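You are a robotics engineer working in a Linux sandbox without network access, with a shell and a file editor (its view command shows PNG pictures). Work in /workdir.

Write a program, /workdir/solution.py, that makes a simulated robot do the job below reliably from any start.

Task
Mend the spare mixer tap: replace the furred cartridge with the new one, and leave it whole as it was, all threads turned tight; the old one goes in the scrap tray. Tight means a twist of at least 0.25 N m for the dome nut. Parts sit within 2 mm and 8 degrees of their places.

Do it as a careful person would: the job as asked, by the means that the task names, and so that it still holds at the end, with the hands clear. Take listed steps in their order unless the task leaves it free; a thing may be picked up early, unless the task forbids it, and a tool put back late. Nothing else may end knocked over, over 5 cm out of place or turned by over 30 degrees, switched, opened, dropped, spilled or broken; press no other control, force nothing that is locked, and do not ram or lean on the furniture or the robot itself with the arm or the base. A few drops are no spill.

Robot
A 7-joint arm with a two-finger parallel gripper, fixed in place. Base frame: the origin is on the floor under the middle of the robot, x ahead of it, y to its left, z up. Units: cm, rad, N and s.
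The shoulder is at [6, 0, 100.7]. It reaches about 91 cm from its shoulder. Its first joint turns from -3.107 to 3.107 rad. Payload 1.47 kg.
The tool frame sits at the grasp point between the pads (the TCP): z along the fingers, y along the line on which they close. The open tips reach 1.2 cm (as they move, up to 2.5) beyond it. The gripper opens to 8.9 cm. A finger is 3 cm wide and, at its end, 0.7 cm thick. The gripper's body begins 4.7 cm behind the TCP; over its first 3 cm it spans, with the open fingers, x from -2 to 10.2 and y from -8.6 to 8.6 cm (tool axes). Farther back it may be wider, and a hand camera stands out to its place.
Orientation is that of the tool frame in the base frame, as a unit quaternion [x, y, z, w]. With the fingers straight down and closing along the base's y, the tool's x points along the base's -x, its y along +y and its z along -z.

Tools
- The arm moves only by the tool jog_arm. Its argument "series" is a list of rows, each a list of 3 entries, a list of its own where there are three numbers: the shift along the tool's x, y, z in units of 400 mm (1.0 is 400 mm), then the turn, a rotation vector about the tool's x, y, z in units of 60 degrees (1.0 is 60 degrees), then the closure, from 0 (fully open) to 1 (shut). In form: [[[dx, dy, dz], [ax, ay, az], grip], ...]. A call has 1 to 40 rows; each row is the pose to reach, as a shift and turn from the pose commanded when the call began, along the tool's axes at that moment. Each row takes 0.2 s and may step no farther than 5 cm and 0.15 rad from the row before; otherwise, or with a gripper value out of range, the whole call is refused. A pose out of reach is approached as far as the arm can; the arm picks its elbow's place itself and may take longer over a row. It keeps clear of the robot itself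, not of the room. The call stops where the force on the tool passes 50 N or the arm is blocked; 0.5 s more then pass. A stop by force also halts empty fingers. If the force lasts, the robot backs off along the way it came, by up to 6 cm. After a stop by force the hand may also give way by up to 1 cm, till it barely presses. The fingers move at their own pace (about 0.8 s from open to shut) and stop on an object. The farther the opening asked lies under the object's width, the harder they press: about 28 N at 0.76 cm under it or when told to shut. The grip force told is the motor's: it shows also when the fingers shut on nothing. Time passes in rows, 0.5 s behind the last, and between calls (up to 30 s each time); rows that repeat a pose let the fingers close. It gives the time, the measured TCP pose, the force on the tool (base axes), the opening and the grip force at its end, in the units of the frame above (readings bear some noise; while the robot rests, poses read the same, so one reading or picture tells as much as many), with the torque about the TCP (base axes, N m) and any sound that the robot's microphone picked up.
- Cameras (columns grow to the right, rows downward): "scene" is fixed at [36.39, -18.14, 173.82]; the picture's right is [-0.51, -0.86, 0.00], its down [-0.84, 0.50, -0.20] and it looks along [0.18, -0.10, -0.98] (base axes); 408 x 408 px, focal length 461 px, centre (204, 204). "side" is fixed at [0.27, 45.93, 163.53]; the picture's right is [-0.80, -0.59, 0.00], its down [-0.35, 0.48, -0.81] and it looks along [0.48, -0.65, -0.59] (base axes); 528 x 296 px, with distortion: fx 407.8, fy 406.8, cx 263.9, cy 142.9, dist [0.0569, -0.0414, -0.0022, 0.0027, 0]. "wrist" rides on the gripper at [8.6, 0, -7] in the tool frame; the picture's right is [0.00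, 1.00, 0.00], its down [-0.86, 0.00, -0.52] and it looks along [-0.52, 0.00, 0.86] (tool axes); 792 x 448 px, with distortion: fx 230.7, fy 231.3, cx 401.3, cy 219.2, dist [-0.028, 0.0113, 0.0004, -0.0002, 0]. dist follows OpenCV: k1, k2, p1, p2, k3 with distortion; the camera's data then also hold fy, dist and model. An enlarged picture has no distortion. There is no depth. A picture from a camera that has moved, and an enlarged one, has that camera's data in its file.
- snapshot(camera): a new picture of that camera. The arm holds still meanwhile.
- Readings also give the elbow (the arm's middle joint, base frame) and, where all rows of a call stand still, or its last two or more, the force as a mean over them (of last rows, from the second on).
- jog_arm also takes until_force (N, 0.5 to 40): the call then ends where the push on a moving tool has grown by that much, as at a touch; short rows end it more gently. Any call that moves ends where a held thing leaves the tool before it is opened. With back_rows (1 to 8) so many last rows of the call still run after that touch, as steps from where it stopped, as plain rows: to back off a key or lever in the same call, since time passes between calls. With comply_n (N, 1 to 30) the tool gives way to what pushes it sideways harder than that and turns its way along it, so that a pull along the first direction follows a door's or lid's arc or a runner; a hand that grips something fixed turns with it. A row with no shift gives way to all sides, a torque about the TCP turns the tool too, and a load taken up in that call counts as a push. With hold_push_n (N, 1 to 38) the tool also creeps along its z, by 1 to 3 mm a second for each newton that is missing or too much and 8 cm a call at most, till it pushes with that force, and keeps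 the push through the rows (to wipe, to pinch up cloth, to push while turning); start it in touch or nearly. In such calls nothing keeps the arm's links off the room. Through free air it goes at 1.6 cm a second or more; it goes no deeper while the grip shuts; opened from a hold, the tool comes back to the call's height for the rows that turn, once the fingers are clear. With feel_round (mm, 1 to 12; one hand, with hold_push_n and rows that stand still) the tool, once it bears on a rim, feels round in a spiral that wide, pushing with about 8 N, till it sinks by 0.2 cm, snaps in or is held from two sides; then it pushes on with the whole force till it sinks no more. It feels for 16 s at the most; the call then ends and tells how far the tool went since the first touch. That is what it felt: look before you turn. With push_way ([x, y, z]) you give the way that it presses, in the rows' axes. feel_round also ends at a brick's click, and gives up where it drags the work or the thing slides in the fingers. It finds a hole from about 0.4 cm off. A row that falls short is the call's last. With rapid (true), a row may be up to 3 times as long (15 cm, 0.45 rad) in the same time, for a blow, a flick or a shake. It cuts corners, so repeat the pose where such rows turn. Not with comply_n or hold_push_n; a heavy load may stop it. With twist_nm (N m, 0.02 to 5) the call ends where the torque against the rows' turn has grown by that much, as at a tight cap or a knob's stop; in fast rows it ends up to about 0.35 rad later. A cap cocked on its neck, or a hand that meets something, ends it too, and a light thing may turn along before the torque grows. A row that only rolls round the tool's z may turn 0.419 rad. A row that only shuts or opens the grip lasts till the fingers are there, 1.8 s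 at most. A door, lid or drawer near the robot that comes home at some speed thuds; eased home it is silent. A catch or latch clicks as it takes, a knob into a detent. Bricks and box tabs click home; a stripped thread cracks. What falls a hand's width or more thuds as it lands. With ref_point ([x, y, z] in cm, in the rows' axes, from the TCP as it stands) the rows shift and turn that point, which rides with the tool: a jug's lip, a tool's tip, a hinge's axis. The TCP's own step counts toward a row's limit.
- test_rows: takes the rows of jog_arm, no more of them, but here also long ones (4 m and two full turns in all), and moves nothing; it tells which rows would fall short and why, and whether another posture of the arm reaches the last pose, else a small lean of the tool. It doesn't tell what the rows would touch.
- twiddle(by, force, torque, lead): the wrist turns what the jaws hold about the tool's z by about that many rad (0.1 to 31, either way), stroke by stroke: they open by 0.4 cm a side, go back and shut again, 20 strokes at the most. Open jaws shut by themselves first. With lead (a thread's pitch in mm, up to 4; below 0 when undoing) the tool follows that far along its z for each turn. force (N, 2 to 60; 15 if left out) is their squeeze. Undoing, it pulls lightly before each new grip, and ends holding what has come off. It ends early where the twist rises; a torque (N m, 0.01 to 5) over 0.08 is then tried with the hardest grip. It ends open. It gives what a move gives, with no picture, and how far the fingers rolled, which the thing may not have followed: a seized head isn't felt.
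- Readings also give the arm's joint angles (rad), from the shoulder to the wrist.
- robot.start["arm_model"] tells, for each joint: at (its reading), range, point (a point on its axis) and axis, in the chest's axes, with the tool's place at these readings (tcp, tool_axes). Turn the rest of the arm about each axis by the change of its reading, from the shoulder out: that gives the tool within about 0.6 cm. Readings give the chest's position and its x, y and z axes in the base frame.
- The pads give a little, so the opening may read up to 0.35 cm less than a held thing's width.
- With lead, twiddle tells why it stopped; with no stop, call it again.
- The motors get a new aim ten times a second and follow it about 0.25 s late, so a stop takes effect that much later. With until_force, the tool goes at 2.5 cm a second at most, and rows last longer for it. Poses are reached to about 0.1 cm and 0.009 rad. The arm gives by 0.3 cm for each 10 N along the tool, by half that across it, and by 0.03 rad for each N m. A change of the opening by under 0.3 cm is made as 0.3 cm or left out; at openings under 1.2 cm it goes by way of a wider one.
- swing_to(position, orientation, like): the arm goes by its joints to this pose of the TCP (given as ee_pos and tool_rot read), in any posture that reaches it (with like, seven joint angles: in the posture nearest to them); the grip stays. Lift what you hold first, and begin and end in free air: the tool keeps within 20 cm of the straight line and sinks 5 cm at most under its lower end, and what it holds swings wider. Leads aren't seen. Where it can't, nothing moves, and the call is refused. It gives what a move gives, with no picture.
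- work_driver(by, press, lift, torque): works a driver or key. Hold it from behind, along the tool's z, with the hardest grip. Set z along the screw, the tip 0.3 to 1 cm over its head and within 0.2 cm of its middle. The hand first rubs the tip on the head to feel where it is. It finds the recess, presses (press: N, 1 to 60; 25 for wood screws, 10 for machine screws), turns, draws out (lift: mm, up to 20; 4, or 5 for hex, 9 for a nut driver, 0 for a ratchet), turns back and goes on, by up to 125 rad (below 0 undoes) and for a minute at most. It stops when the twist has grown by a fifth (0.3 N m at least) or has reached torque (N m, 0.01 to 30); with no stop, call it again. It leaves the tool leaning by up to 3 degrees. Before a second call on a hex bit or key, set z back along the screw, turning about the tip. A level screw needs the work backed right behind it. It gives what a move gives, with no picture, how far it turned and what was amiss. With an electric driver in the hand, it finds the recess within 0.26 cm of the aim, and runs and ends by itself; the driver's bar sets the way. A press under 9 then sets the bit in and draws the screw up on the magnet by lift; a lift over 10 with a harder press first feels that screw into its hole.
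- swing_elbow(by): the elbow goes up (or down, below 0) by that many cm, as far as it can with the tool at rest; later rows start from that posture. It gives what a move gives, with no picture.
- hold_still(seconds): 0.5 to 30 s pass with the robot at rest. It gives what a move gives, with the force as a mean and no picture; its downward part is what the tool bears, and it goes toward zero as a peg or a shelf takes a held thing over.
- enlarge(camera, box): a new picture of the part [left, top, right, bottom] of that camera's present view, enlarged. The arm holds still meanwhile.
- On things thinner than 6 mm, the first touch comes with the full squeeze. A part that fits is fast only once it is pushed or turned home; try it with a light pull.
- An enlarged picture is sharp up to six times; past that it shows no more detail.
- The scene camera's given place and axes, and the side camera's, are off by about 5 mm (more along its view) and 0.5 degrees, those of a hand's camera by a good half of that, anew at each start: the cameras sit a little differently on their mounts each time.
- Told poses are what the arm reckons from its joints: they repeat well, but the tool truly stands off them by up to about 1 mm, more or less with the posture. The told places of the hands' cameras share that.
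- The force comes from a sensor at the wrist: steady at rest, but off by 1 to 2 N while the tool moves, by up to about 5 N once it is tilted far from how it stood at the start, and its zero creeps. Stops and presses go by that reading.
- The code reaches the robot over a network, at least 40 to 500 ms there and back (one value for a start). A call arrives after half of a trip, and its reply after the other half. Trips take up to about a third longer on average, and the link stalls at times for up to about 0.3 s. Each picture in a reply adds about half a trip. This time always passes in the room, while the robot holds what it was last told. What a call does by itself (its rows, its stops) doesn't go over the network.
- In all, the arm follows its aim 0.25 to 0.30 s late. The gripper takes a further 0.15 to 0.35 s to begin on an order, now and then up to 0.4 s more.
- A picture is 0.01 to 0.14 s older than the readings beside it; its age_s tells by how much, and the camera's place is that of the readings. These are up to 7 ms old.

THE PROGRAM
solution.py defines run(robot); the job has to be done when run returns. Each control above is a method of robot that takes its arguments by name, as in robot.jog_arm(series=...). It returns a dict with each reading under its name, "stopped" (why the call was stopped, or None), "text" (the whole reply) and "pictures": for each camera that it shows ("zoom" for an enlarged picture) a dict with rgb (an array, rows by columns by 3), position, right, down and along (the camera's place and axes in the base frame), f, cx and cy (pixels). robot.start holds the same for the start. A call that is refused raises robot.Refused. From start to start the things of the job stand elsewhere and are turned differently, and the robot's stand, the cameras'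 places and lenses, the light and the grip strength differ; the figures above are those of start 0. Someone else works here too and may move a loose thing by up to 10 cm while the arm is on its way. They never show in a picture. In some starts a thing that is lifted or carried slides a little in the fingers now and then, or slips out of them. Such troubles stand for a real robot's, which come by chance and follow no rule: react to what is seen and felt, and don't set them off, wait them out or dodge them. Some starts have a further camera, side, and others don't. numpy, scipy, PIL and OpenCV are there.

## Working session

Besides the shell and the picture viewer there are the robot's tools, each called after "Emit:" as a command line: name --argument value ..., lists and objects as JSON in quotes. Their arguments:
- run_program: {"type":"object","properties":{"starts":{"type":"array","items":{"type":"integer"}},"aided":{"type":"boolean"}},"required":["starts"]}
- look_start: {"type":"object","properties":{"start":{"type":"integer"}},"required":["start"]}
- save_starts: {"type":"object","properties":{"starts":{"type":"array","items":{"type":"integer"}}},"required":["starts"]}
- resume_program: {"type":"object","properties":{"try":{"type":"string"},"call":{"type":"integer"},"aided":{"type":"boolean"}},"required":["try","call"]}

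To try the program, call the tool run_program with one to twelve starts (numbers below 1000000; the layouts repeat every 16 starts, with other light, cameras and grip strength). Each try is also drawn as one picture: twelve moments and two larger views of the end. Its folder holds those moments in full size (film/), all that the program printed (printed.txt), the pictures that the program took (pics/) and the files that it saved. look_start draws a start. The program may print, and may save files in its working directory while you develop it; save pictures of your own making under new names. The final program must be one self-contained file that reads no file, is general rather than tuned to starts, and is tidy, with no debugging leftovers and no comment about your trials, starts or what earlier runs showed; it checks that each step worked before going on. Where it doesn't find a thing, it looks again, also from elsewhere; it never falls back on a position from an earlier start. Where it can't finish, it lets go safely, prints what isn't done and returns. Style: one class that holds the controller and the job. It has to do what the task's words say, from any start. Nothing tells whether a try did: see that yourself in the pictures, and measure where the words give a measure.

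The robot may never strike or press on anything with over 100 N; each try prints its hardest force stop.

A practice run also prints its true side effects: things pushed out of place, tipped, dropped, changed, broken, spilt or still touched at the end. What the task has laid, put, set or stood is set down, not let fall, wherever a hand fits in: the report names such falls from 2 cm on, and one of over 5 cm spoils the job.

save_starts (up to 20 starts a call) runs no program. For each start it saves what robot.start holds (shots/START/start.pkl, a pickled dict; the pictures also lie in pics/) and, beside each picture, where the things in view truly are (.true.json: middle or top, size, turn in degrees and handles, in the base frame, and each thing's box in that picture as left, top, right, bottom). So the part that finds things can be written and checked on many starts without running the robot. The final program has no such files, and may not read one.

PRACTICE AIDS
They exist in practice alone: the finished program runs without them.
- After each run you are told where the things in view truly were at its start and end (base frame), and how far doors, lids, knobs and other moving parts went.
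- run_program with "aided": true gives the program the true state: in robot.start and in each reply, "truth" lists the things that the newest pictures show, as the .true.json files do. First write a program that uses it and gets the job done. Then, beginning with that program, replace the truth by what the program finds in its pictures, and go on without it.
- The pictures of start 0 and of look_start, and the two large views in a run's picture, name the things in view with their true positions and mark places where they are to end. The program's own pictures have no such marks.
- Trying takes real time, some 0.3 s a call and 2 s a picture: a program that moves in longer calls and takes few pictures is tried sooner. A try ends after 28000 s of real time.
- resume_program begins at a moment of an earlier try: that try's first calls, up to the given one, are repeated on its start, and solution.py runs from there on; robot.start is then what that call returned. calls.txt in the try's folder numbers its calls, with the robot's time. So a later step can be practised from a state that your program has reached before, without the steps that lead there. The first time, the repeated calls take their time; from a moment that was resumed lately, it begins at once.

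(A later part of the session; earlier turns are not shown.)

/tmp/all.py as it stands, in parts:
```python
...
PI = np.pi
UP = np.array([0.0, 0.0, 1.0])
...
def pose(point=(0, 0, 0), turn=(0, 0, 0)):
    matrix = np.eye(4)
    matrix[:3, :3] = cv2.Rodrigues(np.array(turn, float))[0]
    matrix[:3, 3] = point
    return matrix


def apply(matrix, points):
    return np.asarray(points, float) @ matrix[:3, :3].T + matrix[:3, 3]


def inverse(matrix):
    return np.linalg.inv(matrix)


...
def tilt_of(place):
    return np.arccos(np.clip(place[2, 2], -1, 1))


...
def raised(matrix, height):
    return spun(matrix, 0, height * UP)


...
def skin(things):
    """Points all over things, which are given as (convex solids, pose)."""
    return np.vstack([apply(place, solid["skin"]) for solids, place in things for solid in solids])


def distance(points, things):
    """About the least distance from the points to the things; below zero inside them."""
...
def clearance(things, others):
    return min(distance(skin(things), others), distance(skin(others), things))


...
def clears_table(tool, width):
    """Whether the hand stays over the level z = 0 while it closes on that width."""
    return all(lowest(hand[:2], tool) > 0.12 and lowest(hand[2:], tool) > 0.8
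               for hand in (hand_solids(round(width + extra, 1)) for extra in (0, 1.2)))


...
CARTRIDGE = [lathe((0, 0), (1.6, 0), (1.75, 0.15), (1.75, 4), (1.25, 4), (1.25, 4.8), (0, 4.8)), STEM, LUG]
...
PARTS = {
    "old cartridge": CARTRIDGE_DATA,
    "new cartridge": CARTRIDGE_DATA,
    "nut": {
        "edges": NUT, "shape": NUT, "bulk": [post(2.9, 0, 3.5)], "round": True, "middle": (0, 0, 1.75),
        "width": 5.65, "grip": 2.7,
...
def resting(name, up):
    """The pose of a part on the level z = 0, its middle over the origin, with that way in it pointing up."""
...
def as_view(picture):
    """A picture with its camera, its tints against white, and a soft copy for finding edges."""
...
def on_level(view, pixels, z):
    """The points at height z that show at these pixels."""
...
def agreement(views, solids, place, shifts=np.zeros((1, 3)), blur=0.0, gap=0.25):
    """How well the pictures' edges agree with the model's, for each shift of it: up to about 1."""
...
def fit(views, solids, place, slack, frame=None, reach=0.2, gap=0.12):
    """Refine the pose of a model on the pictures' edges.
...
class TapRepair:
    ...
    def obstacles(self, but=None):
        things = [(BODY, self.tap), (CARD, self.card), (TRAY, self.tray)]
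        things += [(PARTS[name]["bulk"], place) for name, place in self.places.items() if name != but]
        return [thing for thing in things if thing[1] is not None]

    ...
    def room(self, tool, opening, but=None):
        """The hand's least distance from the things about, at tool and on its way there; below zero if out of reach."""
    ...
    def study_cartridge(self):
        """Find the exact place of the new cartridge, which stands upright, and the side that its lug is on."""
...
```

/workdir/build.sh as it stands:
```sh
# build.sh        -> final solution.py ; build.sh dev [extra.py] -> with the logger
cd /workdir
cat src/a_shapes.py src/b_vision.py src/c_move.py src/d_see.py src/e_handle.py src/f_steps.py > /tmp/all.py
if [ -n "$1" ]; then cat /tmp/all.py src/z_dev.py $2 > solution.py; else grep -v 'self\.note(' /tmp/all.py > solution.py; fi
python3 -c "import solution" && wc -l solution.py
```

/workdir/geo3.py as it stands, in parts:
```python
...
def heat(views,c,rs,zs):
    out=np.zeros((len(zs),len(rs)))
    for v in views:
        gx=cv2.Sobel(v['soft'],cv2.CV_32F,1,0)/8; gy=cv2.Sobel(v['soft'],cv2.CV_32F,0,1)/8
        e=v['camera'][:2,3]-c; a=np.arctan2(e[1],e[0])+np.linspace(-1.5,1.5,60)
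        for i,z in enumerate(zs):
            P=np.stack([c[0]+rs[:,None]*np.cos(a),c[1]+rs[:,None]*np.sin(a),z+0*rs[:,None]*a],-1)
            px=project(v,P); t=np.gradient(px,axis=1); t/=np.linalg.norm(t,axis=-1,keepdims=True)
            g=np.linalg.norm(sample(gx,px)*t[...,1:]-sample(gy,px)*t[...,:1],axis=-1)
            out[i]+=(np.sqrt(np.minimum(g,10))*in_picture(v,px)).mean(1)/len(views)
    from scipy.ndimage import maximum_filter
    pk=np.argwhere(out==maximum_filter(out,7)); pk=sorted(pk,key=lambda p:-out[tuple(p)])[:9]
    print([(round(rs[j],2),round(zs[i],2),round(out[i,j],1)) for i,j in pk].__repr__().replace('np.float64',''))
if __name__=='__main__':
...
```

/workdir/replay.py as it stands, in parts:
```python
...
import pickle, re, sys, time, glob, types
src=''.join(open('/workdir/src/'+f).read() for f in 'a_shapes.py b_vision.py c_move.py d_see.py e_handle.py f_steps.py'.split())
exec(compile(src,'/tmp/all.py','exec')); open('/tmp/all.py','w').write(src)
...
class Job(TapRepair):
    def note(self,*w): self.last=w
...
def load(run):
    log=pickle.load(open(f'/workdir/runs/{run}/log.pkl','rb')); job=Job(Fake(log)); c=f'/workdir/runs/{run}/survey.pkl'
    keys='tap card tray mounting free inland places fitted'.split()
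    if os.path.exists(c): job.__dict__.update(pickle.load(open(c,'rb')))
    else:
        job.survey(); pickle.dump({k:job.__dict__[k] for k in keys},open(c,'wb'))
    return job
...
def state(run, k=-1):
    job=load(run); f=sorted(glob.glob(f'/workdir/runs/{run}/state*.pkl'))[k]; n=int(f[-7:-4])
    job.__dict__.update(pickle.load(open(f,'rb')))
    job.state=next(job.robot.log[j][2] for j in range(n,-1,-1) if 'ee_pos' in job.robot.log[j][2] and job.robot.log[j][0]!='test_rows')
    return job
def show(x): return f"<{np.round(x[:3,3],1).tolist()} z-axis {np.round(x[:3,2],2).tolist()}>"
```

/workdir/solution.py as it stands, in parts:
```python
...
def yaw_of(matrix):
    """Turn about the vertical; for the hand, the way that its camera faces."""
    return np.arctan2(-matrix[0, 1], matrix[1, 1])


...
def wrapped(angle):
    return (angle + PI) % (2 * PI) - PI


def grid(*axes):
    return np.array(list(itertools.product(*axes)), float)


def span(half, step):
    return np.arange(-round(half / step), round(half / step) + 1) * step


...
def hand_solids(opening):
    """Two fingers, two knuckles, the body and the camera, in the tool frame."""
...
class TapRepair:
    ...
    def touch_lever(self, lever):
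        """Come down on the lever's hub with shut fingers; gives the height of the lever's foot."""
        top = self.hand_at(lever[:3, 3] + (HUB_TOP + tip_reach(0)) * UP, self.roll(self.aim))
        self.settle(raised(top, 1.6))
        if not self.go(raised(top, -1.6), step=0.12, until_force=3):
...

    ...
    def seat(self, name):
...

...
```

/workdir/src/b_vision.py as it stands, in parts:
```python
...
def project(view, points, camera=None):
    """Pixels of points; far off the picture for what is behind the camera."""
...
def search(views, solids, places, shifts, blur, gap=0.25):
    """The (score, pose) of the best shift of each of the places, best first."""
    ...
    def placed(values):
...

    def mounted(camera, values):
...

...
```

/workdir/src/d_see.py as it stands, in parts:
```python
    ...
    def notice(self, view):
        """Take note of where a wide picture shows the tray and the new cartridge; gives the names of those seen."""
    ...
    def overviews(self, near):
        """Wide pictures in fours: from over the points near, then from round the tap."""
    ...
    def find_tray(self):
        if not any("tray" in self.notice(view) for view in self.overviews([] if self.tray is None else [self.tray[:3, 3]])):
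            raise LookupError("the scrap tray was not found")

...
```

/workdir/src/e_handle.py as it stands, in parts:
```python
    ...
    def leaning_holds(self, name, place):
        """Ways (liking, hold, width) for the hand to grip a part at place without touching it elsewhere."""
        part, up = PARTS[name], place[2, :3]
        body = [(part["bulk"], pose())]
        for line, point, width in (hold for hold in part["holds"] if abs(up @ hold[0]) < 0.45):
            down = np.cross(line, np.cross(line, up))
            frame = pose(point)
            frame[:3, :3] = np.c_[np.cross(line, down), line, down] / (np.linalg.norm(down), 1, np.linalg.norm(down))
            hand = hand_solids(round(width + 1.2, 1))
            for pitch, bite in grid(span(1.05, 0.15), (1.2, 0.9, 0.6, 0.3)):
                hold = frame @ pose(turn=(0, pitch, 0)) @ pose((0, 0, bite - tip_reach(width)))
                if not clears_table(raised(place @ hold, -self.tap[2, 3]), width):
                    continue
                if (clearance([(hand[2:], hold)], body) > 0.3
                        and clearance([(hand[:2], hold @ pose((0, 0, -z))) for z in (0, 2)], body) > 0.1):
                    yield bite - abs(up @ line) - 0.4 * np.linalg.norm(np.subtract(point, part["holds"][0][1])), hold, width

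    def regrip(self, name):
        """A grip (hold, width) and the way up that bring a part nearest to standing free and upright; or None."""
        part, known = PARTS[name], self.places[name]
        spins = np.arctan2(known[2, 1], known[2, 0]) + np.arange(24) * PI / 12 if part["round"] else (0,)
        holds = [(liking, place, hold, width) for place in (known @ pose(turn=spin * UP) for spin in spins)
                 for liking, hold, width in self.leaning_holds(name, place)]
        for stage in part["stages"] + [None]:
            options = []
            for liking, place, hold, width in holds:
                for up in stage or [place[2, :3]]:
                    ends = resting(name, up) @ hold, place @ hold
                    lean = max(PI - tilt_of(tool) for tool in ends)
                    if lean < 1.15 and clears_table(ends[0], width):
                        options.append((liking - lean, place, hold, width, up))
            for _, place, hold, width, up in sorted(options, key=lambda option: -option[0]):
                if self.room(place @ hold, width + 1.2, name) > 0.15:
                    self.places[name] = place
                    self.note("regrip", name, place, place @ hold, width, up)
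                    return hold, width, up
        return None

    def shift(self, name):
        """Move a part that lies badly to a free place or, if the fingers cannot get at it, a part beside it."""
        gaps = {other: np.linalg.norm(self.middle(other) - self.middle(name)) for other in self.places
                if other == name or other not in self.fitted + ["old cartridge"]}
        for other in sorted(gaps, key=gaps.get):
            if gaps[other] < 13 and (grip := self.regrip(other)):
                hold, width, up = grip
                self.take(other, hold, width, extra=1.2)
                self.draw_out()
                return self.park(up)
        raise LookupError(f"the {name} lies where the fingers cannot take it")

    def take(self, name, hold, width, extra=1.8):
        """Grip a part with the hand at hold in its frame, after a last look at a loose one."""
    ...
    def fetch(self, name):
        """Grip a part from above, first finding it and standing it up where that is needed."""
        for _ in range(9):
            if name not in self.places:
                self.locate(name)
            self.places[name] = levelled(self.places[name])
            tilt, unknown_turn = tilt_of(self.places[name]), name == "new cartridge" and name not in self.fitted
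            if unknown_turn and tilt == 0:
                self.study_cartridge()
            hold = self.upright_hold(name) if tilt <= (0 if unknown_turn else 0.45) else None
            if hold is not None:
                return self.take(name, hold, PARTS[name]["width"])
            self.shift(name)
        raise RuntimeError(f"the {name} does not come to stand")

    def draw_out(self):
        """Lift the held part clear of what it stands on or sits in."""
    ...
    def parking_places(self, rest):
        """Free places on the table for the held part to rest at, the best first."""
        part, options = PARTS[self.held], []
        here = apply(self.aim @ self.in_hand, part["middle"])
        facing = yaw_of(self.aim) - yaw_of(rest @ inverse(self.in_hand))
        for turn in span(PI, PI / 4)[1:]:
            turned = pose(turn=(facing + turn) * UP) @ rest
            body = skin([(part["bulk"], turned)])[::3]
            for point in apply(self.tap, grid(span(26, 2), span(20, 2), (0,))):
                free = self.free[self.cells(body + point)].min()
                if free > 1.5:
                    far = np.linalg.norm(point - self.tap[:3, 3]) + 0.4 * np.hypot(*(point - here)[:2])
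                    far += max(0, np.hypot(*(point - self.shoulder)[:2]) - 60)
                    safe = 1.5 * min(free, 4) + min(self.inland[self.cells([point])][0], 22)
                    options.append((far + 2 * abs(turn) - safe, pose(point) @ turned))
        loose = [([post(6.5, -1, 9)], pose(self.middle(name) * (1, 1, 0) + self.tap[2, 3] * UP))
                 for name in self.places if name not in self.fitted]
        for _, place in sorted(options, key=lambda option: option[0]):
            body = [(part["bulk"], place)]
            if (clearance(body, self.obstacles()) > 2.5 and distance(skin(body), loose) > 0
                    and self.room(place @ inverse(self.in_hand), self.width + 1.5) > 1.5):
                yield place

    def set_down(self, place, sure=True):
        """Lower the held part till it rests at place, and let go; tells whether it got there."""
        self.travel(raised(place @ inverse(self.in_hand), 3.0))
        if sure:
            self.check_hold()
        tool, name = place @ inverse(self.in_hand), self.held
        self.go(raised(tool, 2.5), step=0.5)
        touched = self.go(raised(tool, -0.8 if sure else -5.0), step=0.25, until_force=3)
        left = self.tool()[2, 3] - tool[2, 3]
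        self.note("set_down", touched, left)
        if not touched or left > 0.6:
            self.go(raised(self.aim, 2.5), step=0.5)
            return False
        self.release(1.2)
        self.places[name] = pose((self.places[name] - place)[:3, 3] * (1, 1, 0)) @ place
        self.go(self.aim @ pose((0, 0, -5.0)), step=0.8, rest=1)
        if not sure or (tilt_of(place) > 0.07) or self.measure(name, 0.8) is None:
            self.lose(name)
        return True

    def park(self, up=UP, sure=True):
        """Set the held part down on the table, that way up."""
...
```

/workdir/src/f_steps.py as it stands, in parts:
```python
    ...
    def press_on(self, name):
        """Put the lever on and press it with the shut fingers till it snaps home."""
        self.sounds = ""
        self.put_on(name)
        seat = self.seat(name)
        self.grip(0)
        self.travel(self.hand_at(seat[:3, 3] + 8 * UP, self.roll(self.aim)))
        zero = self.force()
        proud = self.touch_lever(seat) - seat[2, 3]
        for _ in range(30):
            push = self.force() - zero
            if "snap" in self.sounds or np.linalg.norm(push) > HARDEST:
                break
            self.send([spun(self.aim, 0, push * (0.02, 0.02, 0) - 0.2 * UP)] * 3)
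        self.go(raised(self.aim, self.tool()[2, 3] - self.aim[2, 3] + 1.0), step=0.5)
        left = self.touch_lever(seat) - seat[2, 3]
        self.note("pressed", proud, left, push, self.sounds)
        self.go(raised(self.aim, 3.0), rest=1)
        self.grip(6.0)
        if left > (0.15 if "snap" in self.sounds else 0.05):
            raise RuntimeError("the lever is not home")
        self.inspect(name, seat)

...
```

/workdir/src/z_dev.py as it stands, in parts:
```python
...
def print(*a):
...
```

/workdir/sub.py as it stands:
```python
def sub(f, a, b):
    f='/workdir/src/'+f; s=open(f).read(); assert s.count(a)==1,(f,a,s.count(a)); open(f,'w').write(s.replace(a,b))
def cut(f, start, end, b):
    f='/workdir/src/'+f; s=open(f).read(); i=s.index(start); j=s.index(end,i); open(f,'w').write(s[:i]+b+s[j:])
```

```bash
cd /workdir && python3 - <<'E'
from sub import *
cut('e_handle.py','''    def regrip(self, name):''','''    def shift(self, name):''','''    def regrips(self, name, known):
        """Ways (hold, width, up) to take a part at known and rest it with up pointing up; the most upright first."""
        part = PARTS[name]
        angles = np.arctan2(known[2, 1], known[2, 0]) + np.arange(24) * PI / 12 if part["round"] else (0,)
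        holds = [(spin, *way) for spin in (pose(turn=angle * UP) for angle in angles)
                 for way in self.leaning_holds(name, known @ spin)]
        for stage in part["stages"] + [None]:
            options = []
            for spin, liking, hold, width in holds:
                for up in stage or [(known @ spin)[2, :3]]:
                    ends = resting(name, up) @ hold, known @ spin @ hold
                    lean = max(PI - tilt_of(tool) for tool in ends)
                    if lean < 1.15 and clears_table(ends[0], width):
                        options.append((lean - liking, spin @ hold, width, apply(spin, up)))
            yield from (option[1:] for option in sorted(options, key=lambda option: option[0]))

''')
cut('e_handle.py','''            if gaps[other] < 13 and''','''        raise LookupError(f"the {name} lies where''','''            for hold, width, up in self.regrips(other, self.places[other]) if gaps[other] < 13 else ():
                if self.room(self.places[other] @ hold, width + 1.2, other) > 0.15:
                    self.note("regrip", other, self.places[other], self.places[other] @ hold, width, up)
                    self.take(other, hold, width, extra=1.2)
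                    self.draw_out()
                    return self.park(up)
''')
sub('e_handle.py','''        raise RuntimeError(f"the {name} does not come to stand")''','''        raise LookupError(f"the {name} does not come to stand")''')
cut('e_handle.py','''        for _, place in sorted(options, key=lambda option: option[0]):
            body = [(part''','''    def set_down''','''        ways = self.regrips(self.held, raised(rest, self.tap[2, 3])) if tilt_of(rest) > 1.2 else ()
        onward = list(itertools.islice(((hold, width) for hold, width, up in ways if up @ rest[2, :3] < 0.9), 8))
        for _, place in sorted(options, key=lambda option: option[0]):
            body = [(part["bulk"], place)]
            if (clearance(body, self.obstacles()) > 2.5 and distance(skin(body), loose) > 0
                    and self.room(place @ inverse(self.in_hand), self.width + 1.5) > 1.5
                    and (not onward or any(self.room(place @ hold, width + 1.2) > 1.5 for hold, width in onward))):
                yield place

''')
sub('e_handle.py','''"""Free places on the table for the held part to rest at, the best first."""''','''"""Free places on the table for the held part to rest at and be turned on from, the best first."""''')
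E
cat > t8.py <<'E'
from replay import *
for run in ['016_start15','016_start2']:
  for name in ('new cartridge','nut','lever'):
    for up in PARTS[name]['rests'][1:]:
        job=load(run); job.fitted=[]; job.places={}; job.state=dict(job.robot.log[0][2])
        known=job.tap@pose((-14,-2,0),1.57*UP)@resting(name,up)
        ways=[w for w in job.regrips(name,known) if job.room(known@w[0],w[1]+1.2)>0.15] if 0 else job.regrips(name,known)
        for label,pick in (('best',lambda u:True),('same',lambda u:u@known[2,:3]>0.98)):
            hold,width,u=next(w for w in job.regrips(name,known) if pick(w[2]) and job.room(known@w[0],w[1]+1.2)>0.15)
            job.held=name; job.in_hand=inverse(hold); job.width=width; job.aim=known@hold; job.state['grip_width']=width
            t0=time.time(); p=next(job.parking_places(resting(name,u)),None); job.held=None
            nxt=None if p is None else next((np.round(w[2],1).tolist() for w in job.regrips(name,p) if job.room(p@w[0],w[1]+1.2)>0.15),None)
            print(run[4:],name[:5],np.round(up,1).tolist(),label,np.round(u,1).tolist(),'->',None if p is None else np.round((inverse(job.tap)@p)[:2,3]).tolist(),'next',nxt,round(time.time()-t0))
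E
python3 t8.py
```

```text
start15 new c [1, 0, 0] best [1.0, 0.0, -0.0] -> [-12.0, 0.0] next [0.0, 0.0, 1.0] 4
start15 new c [1, 0, 0] same [1.0, 0.0, -0.0] -> [-12.0, 0.0] next [0.0, 0.0, 1.0] 4
start15 nut [1, 0, 0] best [1.0, 0.0, 0.0] -> [-13.0, -1.0] next [0.0, 0.0, 1.0] 4
start15 nut [1, 0, 0] same [1.0, 0.0, 0.0] -> [-13.0, -1.0] next [0.0, 0.0, 1.0] 4
start15 nut [0, 0, -1] best [-0.2, 1.0, 0.0] -> [-13.0, -5.0] next [0.0, 0.0, 1.0] 5
start15 nut [0, 0, -1] same [-0.0, 0.0, -1.0] -> [-14.0, -2.0] next [-0.2, 1.0, 0.0] 6
start15 lever [-0.1, 1.0, 0.0] best [0.0, 0.6, 0.8] -> [-15.0, -4.0] next None 0
start15 lever [-0.1, 1.0, 0.0] same [-0.1, 1.0, 0.0] -> [-13.0, -4.0] next [0.0, 0.6, 0.8] 1
start15 lever [-0.1, -1.0, 0.0] best [0.0, -0.6, 0.8] -> [-17.0, -4.0] next None 1
start15 lever [-0.1, -1.0, 0.0] same [-0.1, -1.0, 0.0] -> [-11.0, -4.0] next [0.0, -0.6, 0.8] 1
start15 lever [0.1, 0.0, -1.0] best [-0.1, 1.0, 0.0] -> [-14.0, -4.0] next [0.0, 0.6, 0.8] 1
start15 lever [0.1, 0.0, -1.0] same [0.1, 0.0, -1.0] -> [-14.0, 0.0] next [-0.1, 1.0, 0.0] 1
start2 new c [1, 0, 0] best [0.0, 0.0, 1.0] -> [-12.0, -0.0] next [0.0, 0.0, 1.0] 5
start2 new c [1, 0, 0] same [1.0, 0.0, 0.0] -> [-14.0, 3.0] next [0.0, 0.0, 1.0] 4
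start2 nut [1, 0, 0] best [0.0, 0.0, 1.0] -> [-14.0, -0.0] next [0.0, 0.0, 1.0] 3
start2 nut [1, 0, 0] same [1.0, 0.0, 0.0] -> [-13.0, 1.0] next [0.0, 0.0, 1.0] 5
start2 nut [0, 0, -1] best [0.1, 1.0, 0.0] -> [-15.0, -3.0] next [0.0, 0.0, 1.0] 6
start2 nut [0, 0, -1] same [0.0, 0.0, -1.0] -> [-12.0, -0.0] next [0.1, 1.0, 0.0] 5
start2 lever [-0.1, 1.0, 0.0] best [0.0, 0.6, 0.8] -> [-15.0, -2.0] next None 0
start2 lever [-0.1, 1.0, 0.0] same [-0.1, 1.0, 0.0] -> [-13.0, -2.0] next [0.0, 0.6, 0.8] 1
start2 lever [-0.1, -1.0, 0.0] best [0.0, -0.6, 0.8] -> [-17.0, -4.0] next None 1
start2 lever [-0.1, -1.0, 0.0] same [-0.1, -1.0, 0.0] -> [-11.0, -2.0] next [0.0, -0.6, 0.8] 1
start2 lever [0.1, 0.0, -1.0] best [-0.1, 1.0, 0.0] -> [-14.0, -2.0] next [0.0, 0.6, 0.8] 2
start2 lever [0.1, 0.0, -1.0] same [0.1, 0.0, -1.0] -> [-14.0, 2.0] next [-0.1, 1.0, 0.0] 1
```

```bash
cd /workdir && python3 - <<'E'
from sub import *
sub('f_steps.py','''        proud = self.touch_lever(seat) - seat[2, 3]
''','''        self.touch_lever(seat)
''')
sub('f_steps.py','''self.note("pressed", proud, left''','''self.note("pressed", left''')
sub('d_see.py','''        if not any("tray" in self.notice(view) for view in self.overviews([] if self.tray is None else [self.tray[:3, 3]])):
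''','''        views = self.overviews([] if self.tray is None else [self.tray[:3, 3]])
        if not any("tray" in self.notice(view) for view in views):
''')
E
sh build.sh; cat > lint.py <<'E'
import ast,re,collections
s=open('solution.py').read(); t=ast.parse(s)
for f in ast.walk(t):
    if isinstance(f,ast.FunctionDef):
        st={n.id for n in ast.walk(f) if isinstance(n,ast.Name) and isinstance(n.ctx,ast.Store)}|{a.arg for a in f.args.args}
        ld={n.id for n in ast.walk(f) if isinstance(n,ast.Name) and isinstance(n.ctx,ast.Load)}
        if st-ld-{'_','self'}: print('unused in',f.name,st-ld-{'_'})
w=collections.Counter(re.findall(r'\w+',s))
print('once',[n.name for n in ast.walk(t) if isinstance(n,ast.FunctionDef) and w[n.name]<2],[k for k in w if k.isupper() and w[k]<2])
for i,l in enumerate(s.splitlines(),1):
    if len(l)>120: print(i,len(l),l.strip())
E
python3 lint.py
```

```text
1504 solution.py
once ['__init__'] ['INTER_LINEAR', 'BORDER_REPLICATE', 'DIST_L2']
527 121 moved = [project(view, apply(placed(change + step) @ inverse(place), points), mounted(camera, change + step))
1055 121 leant = search(views, solids, leans, grid(span(0.5, 0.25), span(0.5, 0.25), span(0.75, 0.25)), 0.12, gap=0.4)
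1130 124 yield bite - abs(up @ line) - 0.4 * np.linalg.norm(np.subtract(point, part["holds"][0][1])), hold, width
1383 123 if off is None or off > 0.35 or (name != "nut" and abs(wrapped(yaw_of(self.places[name]) - yaw_of(place))) > 0.12):
```

```bash
cd /workdir && python3 - <<'E'
from sub import *
sub('b_vision.py','''            moved = [project(view, apply(placed(change + step) @ inverse(place), points), mounted(camera, change + step))
                     for step in np.diag(slack) * 0.01]
''','''            moved = [project(view, apply(placed(values) @ inverse(place), points), mounted(camera, values))
                     for values in change + np.diag(slack) * 0.01]
''')
sub('d_see.py','''            leant = search(views, solids, leans, grid(span(0.5, 0.25), span(0.5, 0.25), span(0.75, 0.25)), 0.12, gap=0.4)
            for guess in (place, leant[0][1]):
''','''            shifts = grid(span(0.5, 0.25), span(0.5, 0.25), span(0.75, 0.25))
            for guess in (place, search(views, solids, leans, shifts, 0.12, gap=0.4)[0][1]):
''')
sub('e_handle.py','''yield bite - abs(up @ line) - 0.4 * np.linalg.norm(np.subtract(point, part["holds"][0][1])), hold, width''','''yield bite - abs(up @ line) - 0.4 * off_centre, hold, width''')
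sub('e_handle.py','''            hand = hand_solids(round(width + 1.2, 1))
''','''            hand = hand_solids(round(width + 1.2, 1))
            off_centre = np.linalg.norm(np.subtract(point, part["holds"][0][1]))
''')
sub('f_steps.py','''        if off is None or off > 0.35 or (name != "nut" and abs(wrapped(yaw_of(self.places[name]) - yaw_of(place))) > 0.12):
''','''        turned = name != "nut" and abs(wrapped(yaw_of(self.places[name]) - yaw_of(place))) > 0.12
        if off is None or off > 0.35 or turned:
''')
E
sh build.sh; python3 lint.py; cp solution.py old/solution_v3.py; rm -rf old/src_v3; cp -r src old/src_v3
```

```text
1506 solution.py
once ['__init__'] ['INTER_LINEAR', 'BORDER_REPLICATE', 'DIST_L2']
```

Emit:
run_program --starts '[16,17,18,19,20,21]'

```text
start 16: the program ran to its end; ended at 589 s after 288 calls; force stops 0; side effects: none; picture: runs/017_start16/film.png
truly, at the start (base frame, cm): new cartridge middle [52.5, -14.9, 77.4], turned 164.0 degrees; dome nut middle [68.5, -23.5, 86.1], turned -90.0 degrees; tap lever middle [68.5, -27.2, 89.9], turned -90.0 degrees; mixer scrap top [58.5, -45.5, 74.4], turned -90.0 degrees
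truly, at the end (base frame, cm): new cartridge middle [68.3, -23.5, 86.4], turned -90.0 degrees; dome nut middle [68.5, -23.5, 86.1], turned 18.0 degrees; tap lever middle [68.5, -27.2, 89.9], turned -90.0 degrees; furred cartridge middle [58.4, -45.6, 77.8], turned -30.0 degrees; mixer scrap top [58.5, -45.5, 74.4], turned -90.0 degrees; leaflet middle [87.3, -29.3, 87.3], turned -94.0 degrees; scrap tray middle [58.5, -45.5, 75.2], turned -90.0 degrees
truly, parts that move: green gift box right inner wall turns from 90 (shut) to 0 (open) degrees: 0 at the start, 0 to 0 on the way, 0 at the end; green gift box right back ear turns from 90 (shut) to 0 (open) degrees: 0 at the start, 0 to 0 on the way, 0 at the end
The tap is mended.

start 17: the program ran to its end; ended at 586 s after 305 calls; force stops 0; side effects: none; picture: runs/017_start17/film.png
truly, at the start (base frame, cm): new cartridge middle [66.4, -23.4, 77.4], turned -30.0 degrees; dome nut middle [58.5, -28.5, 86.1], turned -90.0 degrees; tap lever middle [58.5, -32.2, 89.9], turned -90.0 degrees; mixer scrap top [48.5, -50.5, 74.4], turned -90.0 degrees
truly, at the end (base frame, cm): new cartridge middle [58.3, -28.5, 86.4], turned -90.0 degrees; dome nut middle [58.5, -28.5, 86.1], turned 17.0 degrees; tap lever middle [58.5, -32.2, 89.9], turned -90.0 degrees; furred cartridge middle [48.5, -50.5, 77.8], turned -29.0 degrees; mixer scrap top [48.5, -50.5, 74.4], turned -90.0 degrees; leaflet middle [86.3, -38.7, 87.3], turned -99.0 degrees; scrap tray middle [48.5, -50.5, 75.2], turned -90.0 degrees
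truly, parts that move: green gift box right inner wall turns from 90 (shut) to 0 (open) degrees: 0 at the start, 0 to 0 on the way, 0 at the end; green gift box right wall top turns from 90 (shut) to 0 (open) degrees: 0 at the start, 0 to 0 on the way, 0 at the end; green gift box right outer wall turns from 90 (shut) to 0 (open) degrees: -0 at the start, -0 to -0 on the way, -0 at the end
Trouble: the new cartridge does not stand where it was seen.
Trouble: the new cartridge's lug was not seen.
The tap is mended.

start 18: the program ran to its end; ended at 628 s after 321 calls; force stops 0; side effects: none; picture: runs/017_start18/film.png
truly, at the start (base frame, cm): new cartridge middle [55.0, 34.4, 77.4], turned -158.0 degrees; dome nut middle [43.8, 38.9, 86.1], turned -45.0 degrees; tap lever middle [46.5, 36.3, 89.9], turned -45.0 degrees; mixer scrap top [52.3, 16.3, 74.4], turned -45.0 degrees; scrap tray middle [52.3, 16.3, 75.2], turned -45.0 degrees
truly, at the end (base frame, cm): new cartridge middle [43.8, 38.8, 86.4], turned -45.0 degrees; dome nut middle [43.8, 38.9, 86.1], turned 72.0 degrees; tap lever middle [46.5, 36.3, 89.9], turned -45.0 degrees; furred cartridge middle [52.1, 16.1, 77.8], turned -78.0 degrees; mixer scrap top [52.3, 16.3, 74.4], turned -45.0 degrees; leaflet middle [69.2, 51.9, 87.3], turned -29.0 degrees; scrap tray middle [52.3, 16.3, 75.2], turned -45.0 degrees
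truly, parts that move: green gift box right inner wall turns from 90 (shut) to 0 (open) degrees: 0 at the start, 0 to 0 on the way, 0 at the end
Trouble: the old cartridge slipped out of the fingers.
Trouble: the nut slipped out of the fingers.
The tap is mended.

start 19: the program ran to its end; ended at 516 s after 267 calls; force stops 0; side effects: none; picture: runs/017_start19/film.png
truly, at the start (base frame, cm): new cartridge middle [62.6, -14.8, 77.4], turned -161.0 degrees; dome nut middle [63.5, -23.5, 86.1], turned -90.0 degrees; tap lever middle [63.5, -27.2, 89.9], turned -90.0 degrees; mixer scrap top [53.5, -45.5, 74.4], turned -90.0 degrees
truly, at the end (base frame, cm): new cartridge middle [63.4, -23.5, 86.4], turned -90.0 degrees; dome nut middle [63.5, -23.5, 86.1], turned 43.0 degrees; tap lever middle [63.5, -27.2, 89.9], turned -90.0 degrees; furred cartridge middle [53.6, -45.7, 77.8], turned -29.0 degrees; mixer scrap top [53.5, -45.5, 74.4], turned -90.0 degrees; leaflet middle [88.4, -28.6, 87.3], turned -70.0 degrees; scrap tray middle [53.5, -45.5, 75.2], turned -90.0 degrees
truly, parts that move: green gift box right inner wall turns from 90 (shut) to 0 (open) degrees: 0 at the start, 0 to 0 on the way, 0 at the end; green gift box right wall top turns from 90 (shut) to 0 (open) degrees: 0 at the start, 0 to 0 on the way, 0 at the end
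The tap is mended.

start 20: the program ran to its end; ended at 595 s after 304 calls; force stops 0; side effects: none; picture: runs/017_start20/film.png
truly, at the start (base frame, cm): new cartridge middle [56.8, -15.3, 77.4], turned -9.0 degrees; dome nut middle [68.5, -23.5, 86.1], turned -90.0 degrees; tap lever middle [68.5, -27.2, 89.9], turned -90.0 degrees; mixer scrap top [58.5, -45.5, 74.4], turned -90.0 degrees
truly, at the end (base frame, cm): new cartridge middle [68.3, -23.5, 86.4], turned -89.0 degrees; dome nut middle [68.5, -23.5, 86.1], turned 22.0 degrees; tap lever middle [68.5, -27.2, 89.9], turned -90.0 degrees; furred cartridge middle [58.3, -45.5, 77.8], turned -32.0 degrees; mixer scrap top [58.5, -45.5, 74.4], turned -90.0 degrees; leaflet middle [86.3, -23.3, 87.3], turned -97.0 degrees; scrap tray middle [58.5, -45.5, 75.2], turned -90.0 degrees
truly, parts that move: green gift box right inner wall turns from 90 (shut) to 0 (open) degrees: 0 at the start, 0 to 0 on the way, 0 at the end; green gift box right lid wing turns from 90 (shut) to 0 (open) degrees: 0 at the start, 0 to 0 on the way, 0 at the end; green gift box right wall top turns from 90 (shut) to 0 (open) degrees: 0 at the start, 0 to 0 on the way, 0 at the end
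Trouble: the lever is not where it was.
The tap is mended.

start 21: the program ran to its end; ended at 568 s after 262 calls; force stops 0; side effects: none; picture: runs/017_start21/film.png
truly, at the start (base frame, cm): new cartridge middle [51.4, 2.2, 77.4], turned -108.0 degrees; dome nut middle [63.5, -13.5, 86.1], turned -90.0 degrees; tap lever middle [63.5, -17.2, 89.9], turned -90.0 degrees; mixer scrap top [53.5, -35.5, 74.4], turned -90.0 degrees
truly, at the end (base frame, cm): new cartridge middle [63.4, -13.5, 86.4], turned -90.0 degrees; dome nut middle [63.5, -13.5, 86.1], turned 35.0 degrees; tap lever middle [63.5, -17.2, 89.9], turned -90.0 degrees; furred cartridge middle [53.5, -35.6, 77.8], turned -30.0 degrees; mixer scrap top [53.5, -35.5, 74.4], turned -90.0 degrees; scrap tray middle [53.5, -35.5, 75.2], turned -90.0 degrees; leaflet middle [95.2, -19.8, 87.3], turned -89.0 degrees
truly, parts that move: green gift box right inner wall turns from 90 (shut) to 0 (open) degrees: 0 at the start, 0 to 0 on the way, 0 at the end
The tap is mended.
```

```bash
cd /workdir; head -c 900 runs/017_start17/calls.txt; echo; grep -n "twist" runs/017_start17/calls.txt | cut -c1-260 | tail -3; ls runs/017_start17/pics | tr '\n' ' ' | cut -c1-1500
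```

```text
1 2.3 s swing_to
2 2.4 s snapshot
3 4.6 s jog_arm
4 4.7 s enlarge
5 4.8 s snapshot
6 6.9 s jog_arm
7 7.0 s enlarge
8 7.2 s snapshot
9 9.2 s jog_arm
10 9.3 s enlarge
11 9.5 s snapshot
12 11.6 s jog_arm
13 11.7 s enlarge
14 11.8 s snapshot
15 14.0 s jog_arm
16 16.2 s jog_arm
17 17.2 s jog_arm
18 18.2 s jog_arm
19 21.4 s jog_arm
20 22.4 s jog_arm
21 24.4 s jog_arm
22 25.6 s jog_arm
23 25.7 s enlarge
24 27.9 s jog_arm
25 27.9 s enlarge
26 30.1 s jog_arm
27 30.1 s enlarge
28 32.3 s jog_arm
29 32.4 s enlarge
30 39.0 s jog_arm
31 39.0 s test_rows
32 42.3 s jog_arm
33 43.3 s jog_arm
34 44.3 s jog_arm
35 47.3 s jog_arm
36 48.4 s jog_arm
37 50.5 s jog_arm
38 53.5 s jog_arm
39 55.1 s jog_arm
40 55.2 s enlarge
41 56.6 s snapshot
42 57.5 s test_rows
43 63.9 s jog_arm
44 64.0 s enlarge
45 66.2 s jog_arm
46 69.3 s jog_arm
47 70.8 s jog_arm
48 73.0 s jog_arm
49 73.0 s enlarge
50 75.2 s jog_arm
51 77.8 s
000_scene.json 000_scene.png 000_side.json 000_side.png 000_wrist.json 000_wrist.png 002_wrist.json 002_wrist.png 004_zoom.json 004_zoom.png 005_wrist.json 005_wrist.png 008_zoom.json 008_zoom.png 009_wrist.json 009_wrist.png 011_zoom.json 011_zoom.png 012_wrist.json 012_wrist.png 014_zoom.json 014_zoom.png 015_wrist.json 015_wrist.png 026_zoom.json 026_zoom.png 029_zoom.json 029_zoom.png 031_zoom.json 031_zoom.png 033_zoom.json 033_zoom.png 047_zoom.json 047_zoom.png 048_wrist.json 048_wrist.png 053_zoom.json 053_zoom.png 059_zoom.json 059_zoom.png 106_zoom.json 106_zoom.png 107_wrist.json 107_wrist.png 112_zoom.json 112_zoom.png 118_zoom.json 118_zoom.png 123_wrist.json 123_wrist.png 134_zoom.json 134_zoom.png 138_zoom.json 138_zoom.png 143_zoom.json 143_zoom.png 149_wrist.json 149_wrist.png 154_zoom.json 154_zoom.png 160_wrist.json 160_wrist.png 163_wrist.json 163_wrist.png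 167_wrist.json 167_wrist.png 170_wrist.json 170_wrist.png 174_zoom.json 174_zoom.png 178_zoom.json 178_zoom.png 181_zoom.json 181_zoom.png 185_zoom.json 185_zoom.png 190_zoom.json 190_zoom.png 193_zoom.json 193_zoom.png 196_zoom.json 196_zoom.png 199_zoom.json 199_zoom.png 204_zoom.json 204_zoom.png 207_zoom.json 207_zoom.png 212_zoom.json 212_zoom.png 222_zoom.json 222_zoom.png 226_zoom.json 226_zoom.png 231_zoom.json 231_zoom.png 237_zoom.json 237_zoom.png 247_zoom.json 247_zoom.png 253_zoom.json 253_zoom.png 260_zoom.json 260_zoom.png 301_zoom.json 301_zoom.png 306_zoom.json 306_zoom.png 315_zoom.jso
```

View /workdir/runs/017_start17/film.png

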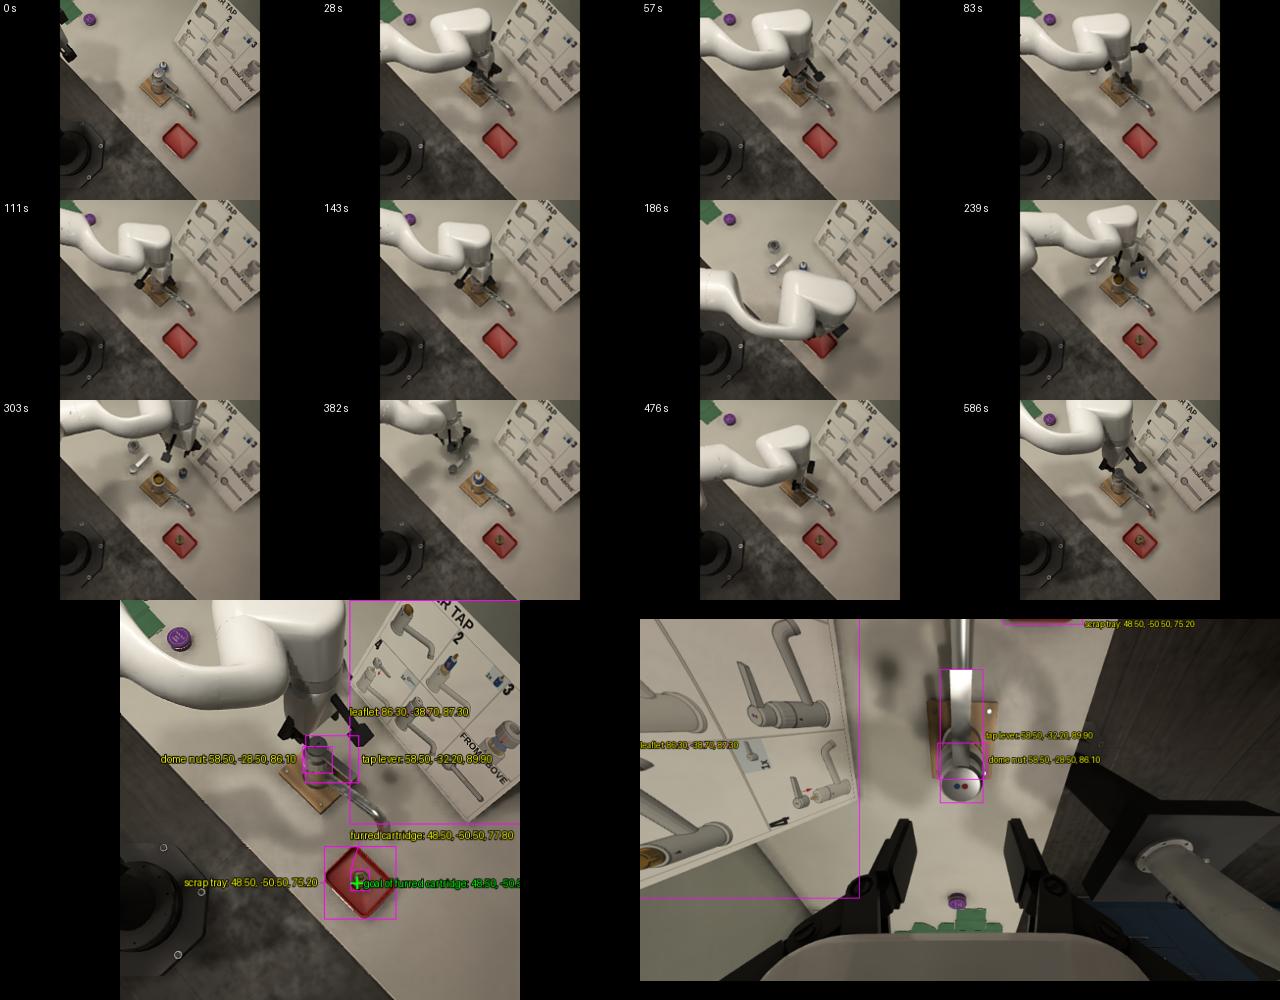

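```bash
cd /workdir/runs/017_start17/pics && python3 - <<'E'
import cv2,numpy as np
ims=[]
for n in (154,190,193,196,199,204,207,212):
    im=cv2.imread(f'{n:03d}_zoom.png'); h,w=im.shape[:2]; im=im[:,w//2-h//2:w//2+h//2]; im=cv2.resize(im,(300,300)); cv2.putText(im,str(n),(5,20),0,.6,(0,255,255),2); ims.append(im)
cv2.imwrite('/workdir/pics/lug17.png',np.vstack([np.hstack(ims[:4]),np.hstack(ims[4:])]))
E
```

```text
(no output)
```

View /workdir/pics/lug17.png

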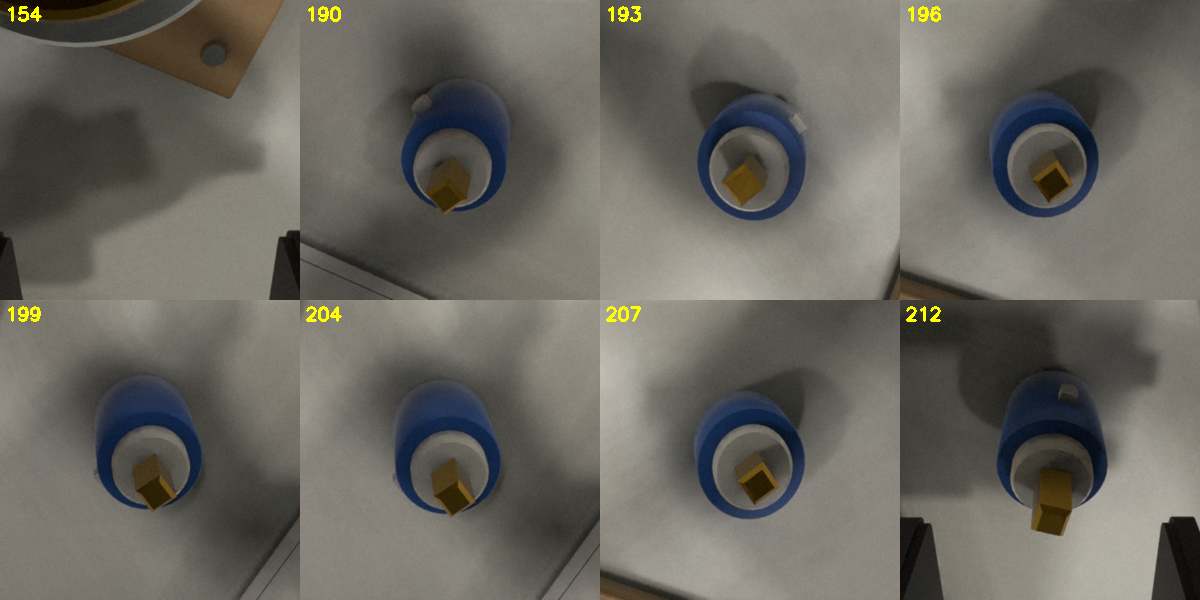

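```bash
cd /workdir && cat runs/017_start17/pics/190_zoom.json | tr -d ' \n' | cut -c1-400; echo; cat > t9.py <<'E'
from replay import *
import json
def pic(run,n):
    d=json.load(open(f'runs/{run}/pics/{n:03d}_zoom.json')); d['rgb']=cv2.imread(f'runs/{run}/pics/{n:03d}_zoom.png')[...,::-1]; return as_view(d)
views=[pic('017_start17',n) for n in (190,193,196,199,204,207)]
p=on_level(views[0],views[0]['size']/2,77.0)[0]-3*UP
place=search(views,CARTRIDGE[:1],[pose(p)],grid(span(2,.1),span(2,.1),(0,)),0.08)[0][1]
for r in (0.4,0.2): place=fit(views,CARTRIDGE[:1],place,[.2,.2,.02,1e-3,1e-3,1e-3]+[.2]*3+[.006]*3,reach=r)
print(show(place),agreement(views,CARTRIDGE[:1],place))
job=load('016_start4')
class S(Job):
    def note(self,*w): print(w[0],np.round(w[1],2),w[2],round(np.degrees(yaw_of(w[3]))))
job.__class__=S
for sel in (views[:4],views[4:]):
    job.places['new cartridge']=place; job.round_trip=lambda *a:sel
    try: job.study_cartridge()
    except RuntimeError as e: print(e)
E
python3 t9.py 2>&1 | sed 's/np.float64//g'; grep -h "^\* [0-9]* study" runs/01[2356]_start*/trace.txt | sed 's/<.*ERR//; s/truetilt.*//' | cut -c1-90 | awk '{printf "%s%s", $0, (NR%2?" | ":"\n")}'
```

```text
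{"position":[58.62,-32.34,106.8],"right":[-0.3283,0.9445,-0.0062],"down":[0.8088,0.2845,0.5147],"along":[0.4879,0.164,-0.8574],"f":1386.3,"cx":540.4,"cy":472.0,"age_s":0.024}

<[70.3, -31.2, 74.0] z-axis [0.0, -0.0, 1.0]> [0.38443502]
study 0.57 [(0.39), (0.32), (0.09), (0.0)] 146
study 0.23 [(0.3), (0.13), (0.1), (-0.02)] 145
the new cartridge does not stand where it was seen
study 0.61 [(0.3), (0.08), (0.05), (0.0)] -35
study 0.27 [(0.2), (0.02), (0.01), (-0.1)] -34
the new cartridge does not stand where it was seen
* 220 study 0.6 [0.49 0.14 0.07 0.0]  [-0.08, -0.0, 0.0] yaw 0.5  | * 222 study 0.6 [0.45 0.13 0.06 0.0]  [-0.06, 0.0, -0.03] yaw 0.2 
* 200 study 0.61 [0.33 0.06 0.04 0.0]  [0.02, -0.13, 0.02] yaw -0.2  | * 202 study 0.6 [0.35 0.11 0.02 -0.02]  [0.02, -0.13, 0.03] yaw -0.1 
* 131 study 0.04 [0.0 0.0 -0.0 -0.0]  [-7.25, -5.47, 0.09] yaw 158.9  | * 156 study 0.62 [0.45 0.04 0.02 0.0]  [0.15, 0.12, 0.02] yaw -0.1 
* 158 study 0.62 [0.45 0.11 0.05 0.03]  [0.13, 0.1, 0.07] yaw 0.0  | * 129 study 0.58 [0.32 0.04 0.0 -0.03]  [0.11, 0.14, -0.01] yaw 0.3 
* 131 study 0.6 [0.4 0.19 -0.0 -0.04]  [0.07, 0.11, 0.02] yaw 0.5  | * 128 study 0.56 [0.23 0.04 0.03 0.0]  [0.05, 0.06, -0.03] yaw -0.0 
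* 130 study 0.6 [0.44 0.03 0.02 0.0]  [0.05, 0.06, -0.05] yaw -0.1  | * 127 study 0.62 [0.36 0.09 0.0 -0.02]  [-0.27, 0.17, -0.03] yaw 90.5 
* 129 study 0.57 [0.38 0.34 0.08 0.02]  [-0.1, 0.05, -0.02] yaw 0.6  | * 131 study 0.59 [0.43 0.11 0.08 0.04]  [-0.1, 0.04, -0.01] yaw 0.7 
* 207 study 0.6 [0.49 0.13 0.1 0.0]  [-0.09, -0.01, 0.02] yaw 0.7  | * 210 study 0.59 [0.44 0.11 0.09 0.0]  [-0.08, -0.0, -0.0] yaw 0.4 
* 131 study 0.6 [0.25 0.08 0.03 0.0]  [0.01, -0.15, 0.04] yaw -0.4  | * 134 study 0.54 [0.26 0.12 0.01 -0.02]  [0.02, -0.14, 0.0] yaw -0.1 
* 137 study 0.59 [0.32 0.0 -0.01 -0.02]  [0.02, -0.15, 0.01] yaw -0.3  | * 131 study 0.6 [0.37 0.03 0.0 -0.01]  [0.15, 0.05, 0.06] yaw 0.2 
* 134 study 0.62 [0.36 0.17 0.04 0.02]  [0.15, 0.05, 0.05] yaw 0.3  | * 128 study 0.57 [0.33 0.02 0.0 -0.02]  [0.09, 0.14, 0.01] yaw 0.3 
* 131 study 0.59 [0.4 0.26 0.0 -0.0]  [0.08, 0.14, 0.03] yaw 0.4  | * 134 study 0.6 [0.38 0.15 0.04 -0.0]  [0.08, 0.13, 0.03] yaw 0.4 
* 192 study 0.58 [0.35 0.09 0.0 0.0]  [0.06, 0.07, -0.02] yaw -0.1  | * 195 study 0.6 [0.43 0.07 0.0 -0.0]  [0.05, 0.05, -0.0] yaw -0.1 
* 130 study 0.62 [0.36 0.08 0.0 -0.02]  [-0.28, 0.16, -0.01] yaw 90.5  | * 133 study 0.55 [0.44 0.31 0.06 0.01]  [-0.11, 0.04, -0.01] yaw 0.7 
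* 136 study 0.61 [0.44 0.13 0.07 0.01]  [-0.11, 0.04, -0.01] yaw 0.9  | * 180 study 0.58 [0.56 0.0 -0.0 -0.02]  [0.03, 0.12, 0.0] yaw -0.4 
* 183 study 0.59 [0.47 0.01 -0.02 -0.09]  [0.02, 0.1, 0.02] yaw -0.6  | * 253 study 0.57 [0.07 0.0 0.0 0.0]  [-0.29, 0.04, -0.04] yaw -179.6 
* 256 study 0.58 [0.3 0.07 0.01 0.0]  [-0.02, 0.07, 0.01] yaw 0.6  | * 322 study 0.04 [0.0 0.0 0.0 0.0]  [17.67, 28.25, -0.38] yaw -19.5 
* 247 study 0.57 [0.28 0.24 0.08 0.0]  [-0.0, 0.08, -0.02] yaw 0.0  | * 250 study 0.6 [0.33 0.24 0.15 0.15]  [0.01, 0.1, -0.06] yaw 0.2 
* 253 study 0.63 [0.33 0.14 0.14 0.06]  [0.01, 0.1, -0.05] yaw 0.3  | * 296 study 0.59 [0.32 0.1 0.0 0.0]  [-0.15, 0.33, -0.05] yaw -4.0 
* 299 study 0.58 [0.35 0.1 0.03 0.0]  [-0.17, 0.32, -0.01] yaw -3.9  | * 406 study 0.63 [0.18 0.07 0.01 0.0]  [-1.23, 6.17, -0.09] yaw -172.4 
* 409 study 0.6 [0.37 0.2 0.09 0.0]  [-1.07, 6.05, -0.03] yaw 97.7  | * 180 study 0.64 [0.3 0.02 0.0 -0.07]  [0.08, 0.05, -0.0] yaw 0.4 
* 183 study 0.66 [0.32 0.08 -0.02 -0.08]  [0.08, 0.04, -0.01] yaw 0.4  | * 228 study 0.56 [0.4 0.09 0.0 0.0]  [-0.15, 0.07, 0.01] yaw -1.3 
* 231 study 0.58 [0.4 0.09 0.06 0.0]  [-0.14, 0.09, -0.02] yaw -0.9  | * 283 study 0.58 [0.46 0.06 0.0 0.0]  [-0.14, 0.09, 0.0] yaw -0.9 
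* 287 study 0.62 [0.46 0.11 0.0 0.0]  [-0.14, 0.09, -0.0] yaw -0.9  | * 336 study 0.58 [0.44 0.08 0.0 0.0]  [-0.15, 0.05, -0.02] yaw -1.2 
* 339 study 0.61 [0.45 0.12 0.1 0.0]  [-0.16, 0.06, 0.0] yaw -0.9  | 
```

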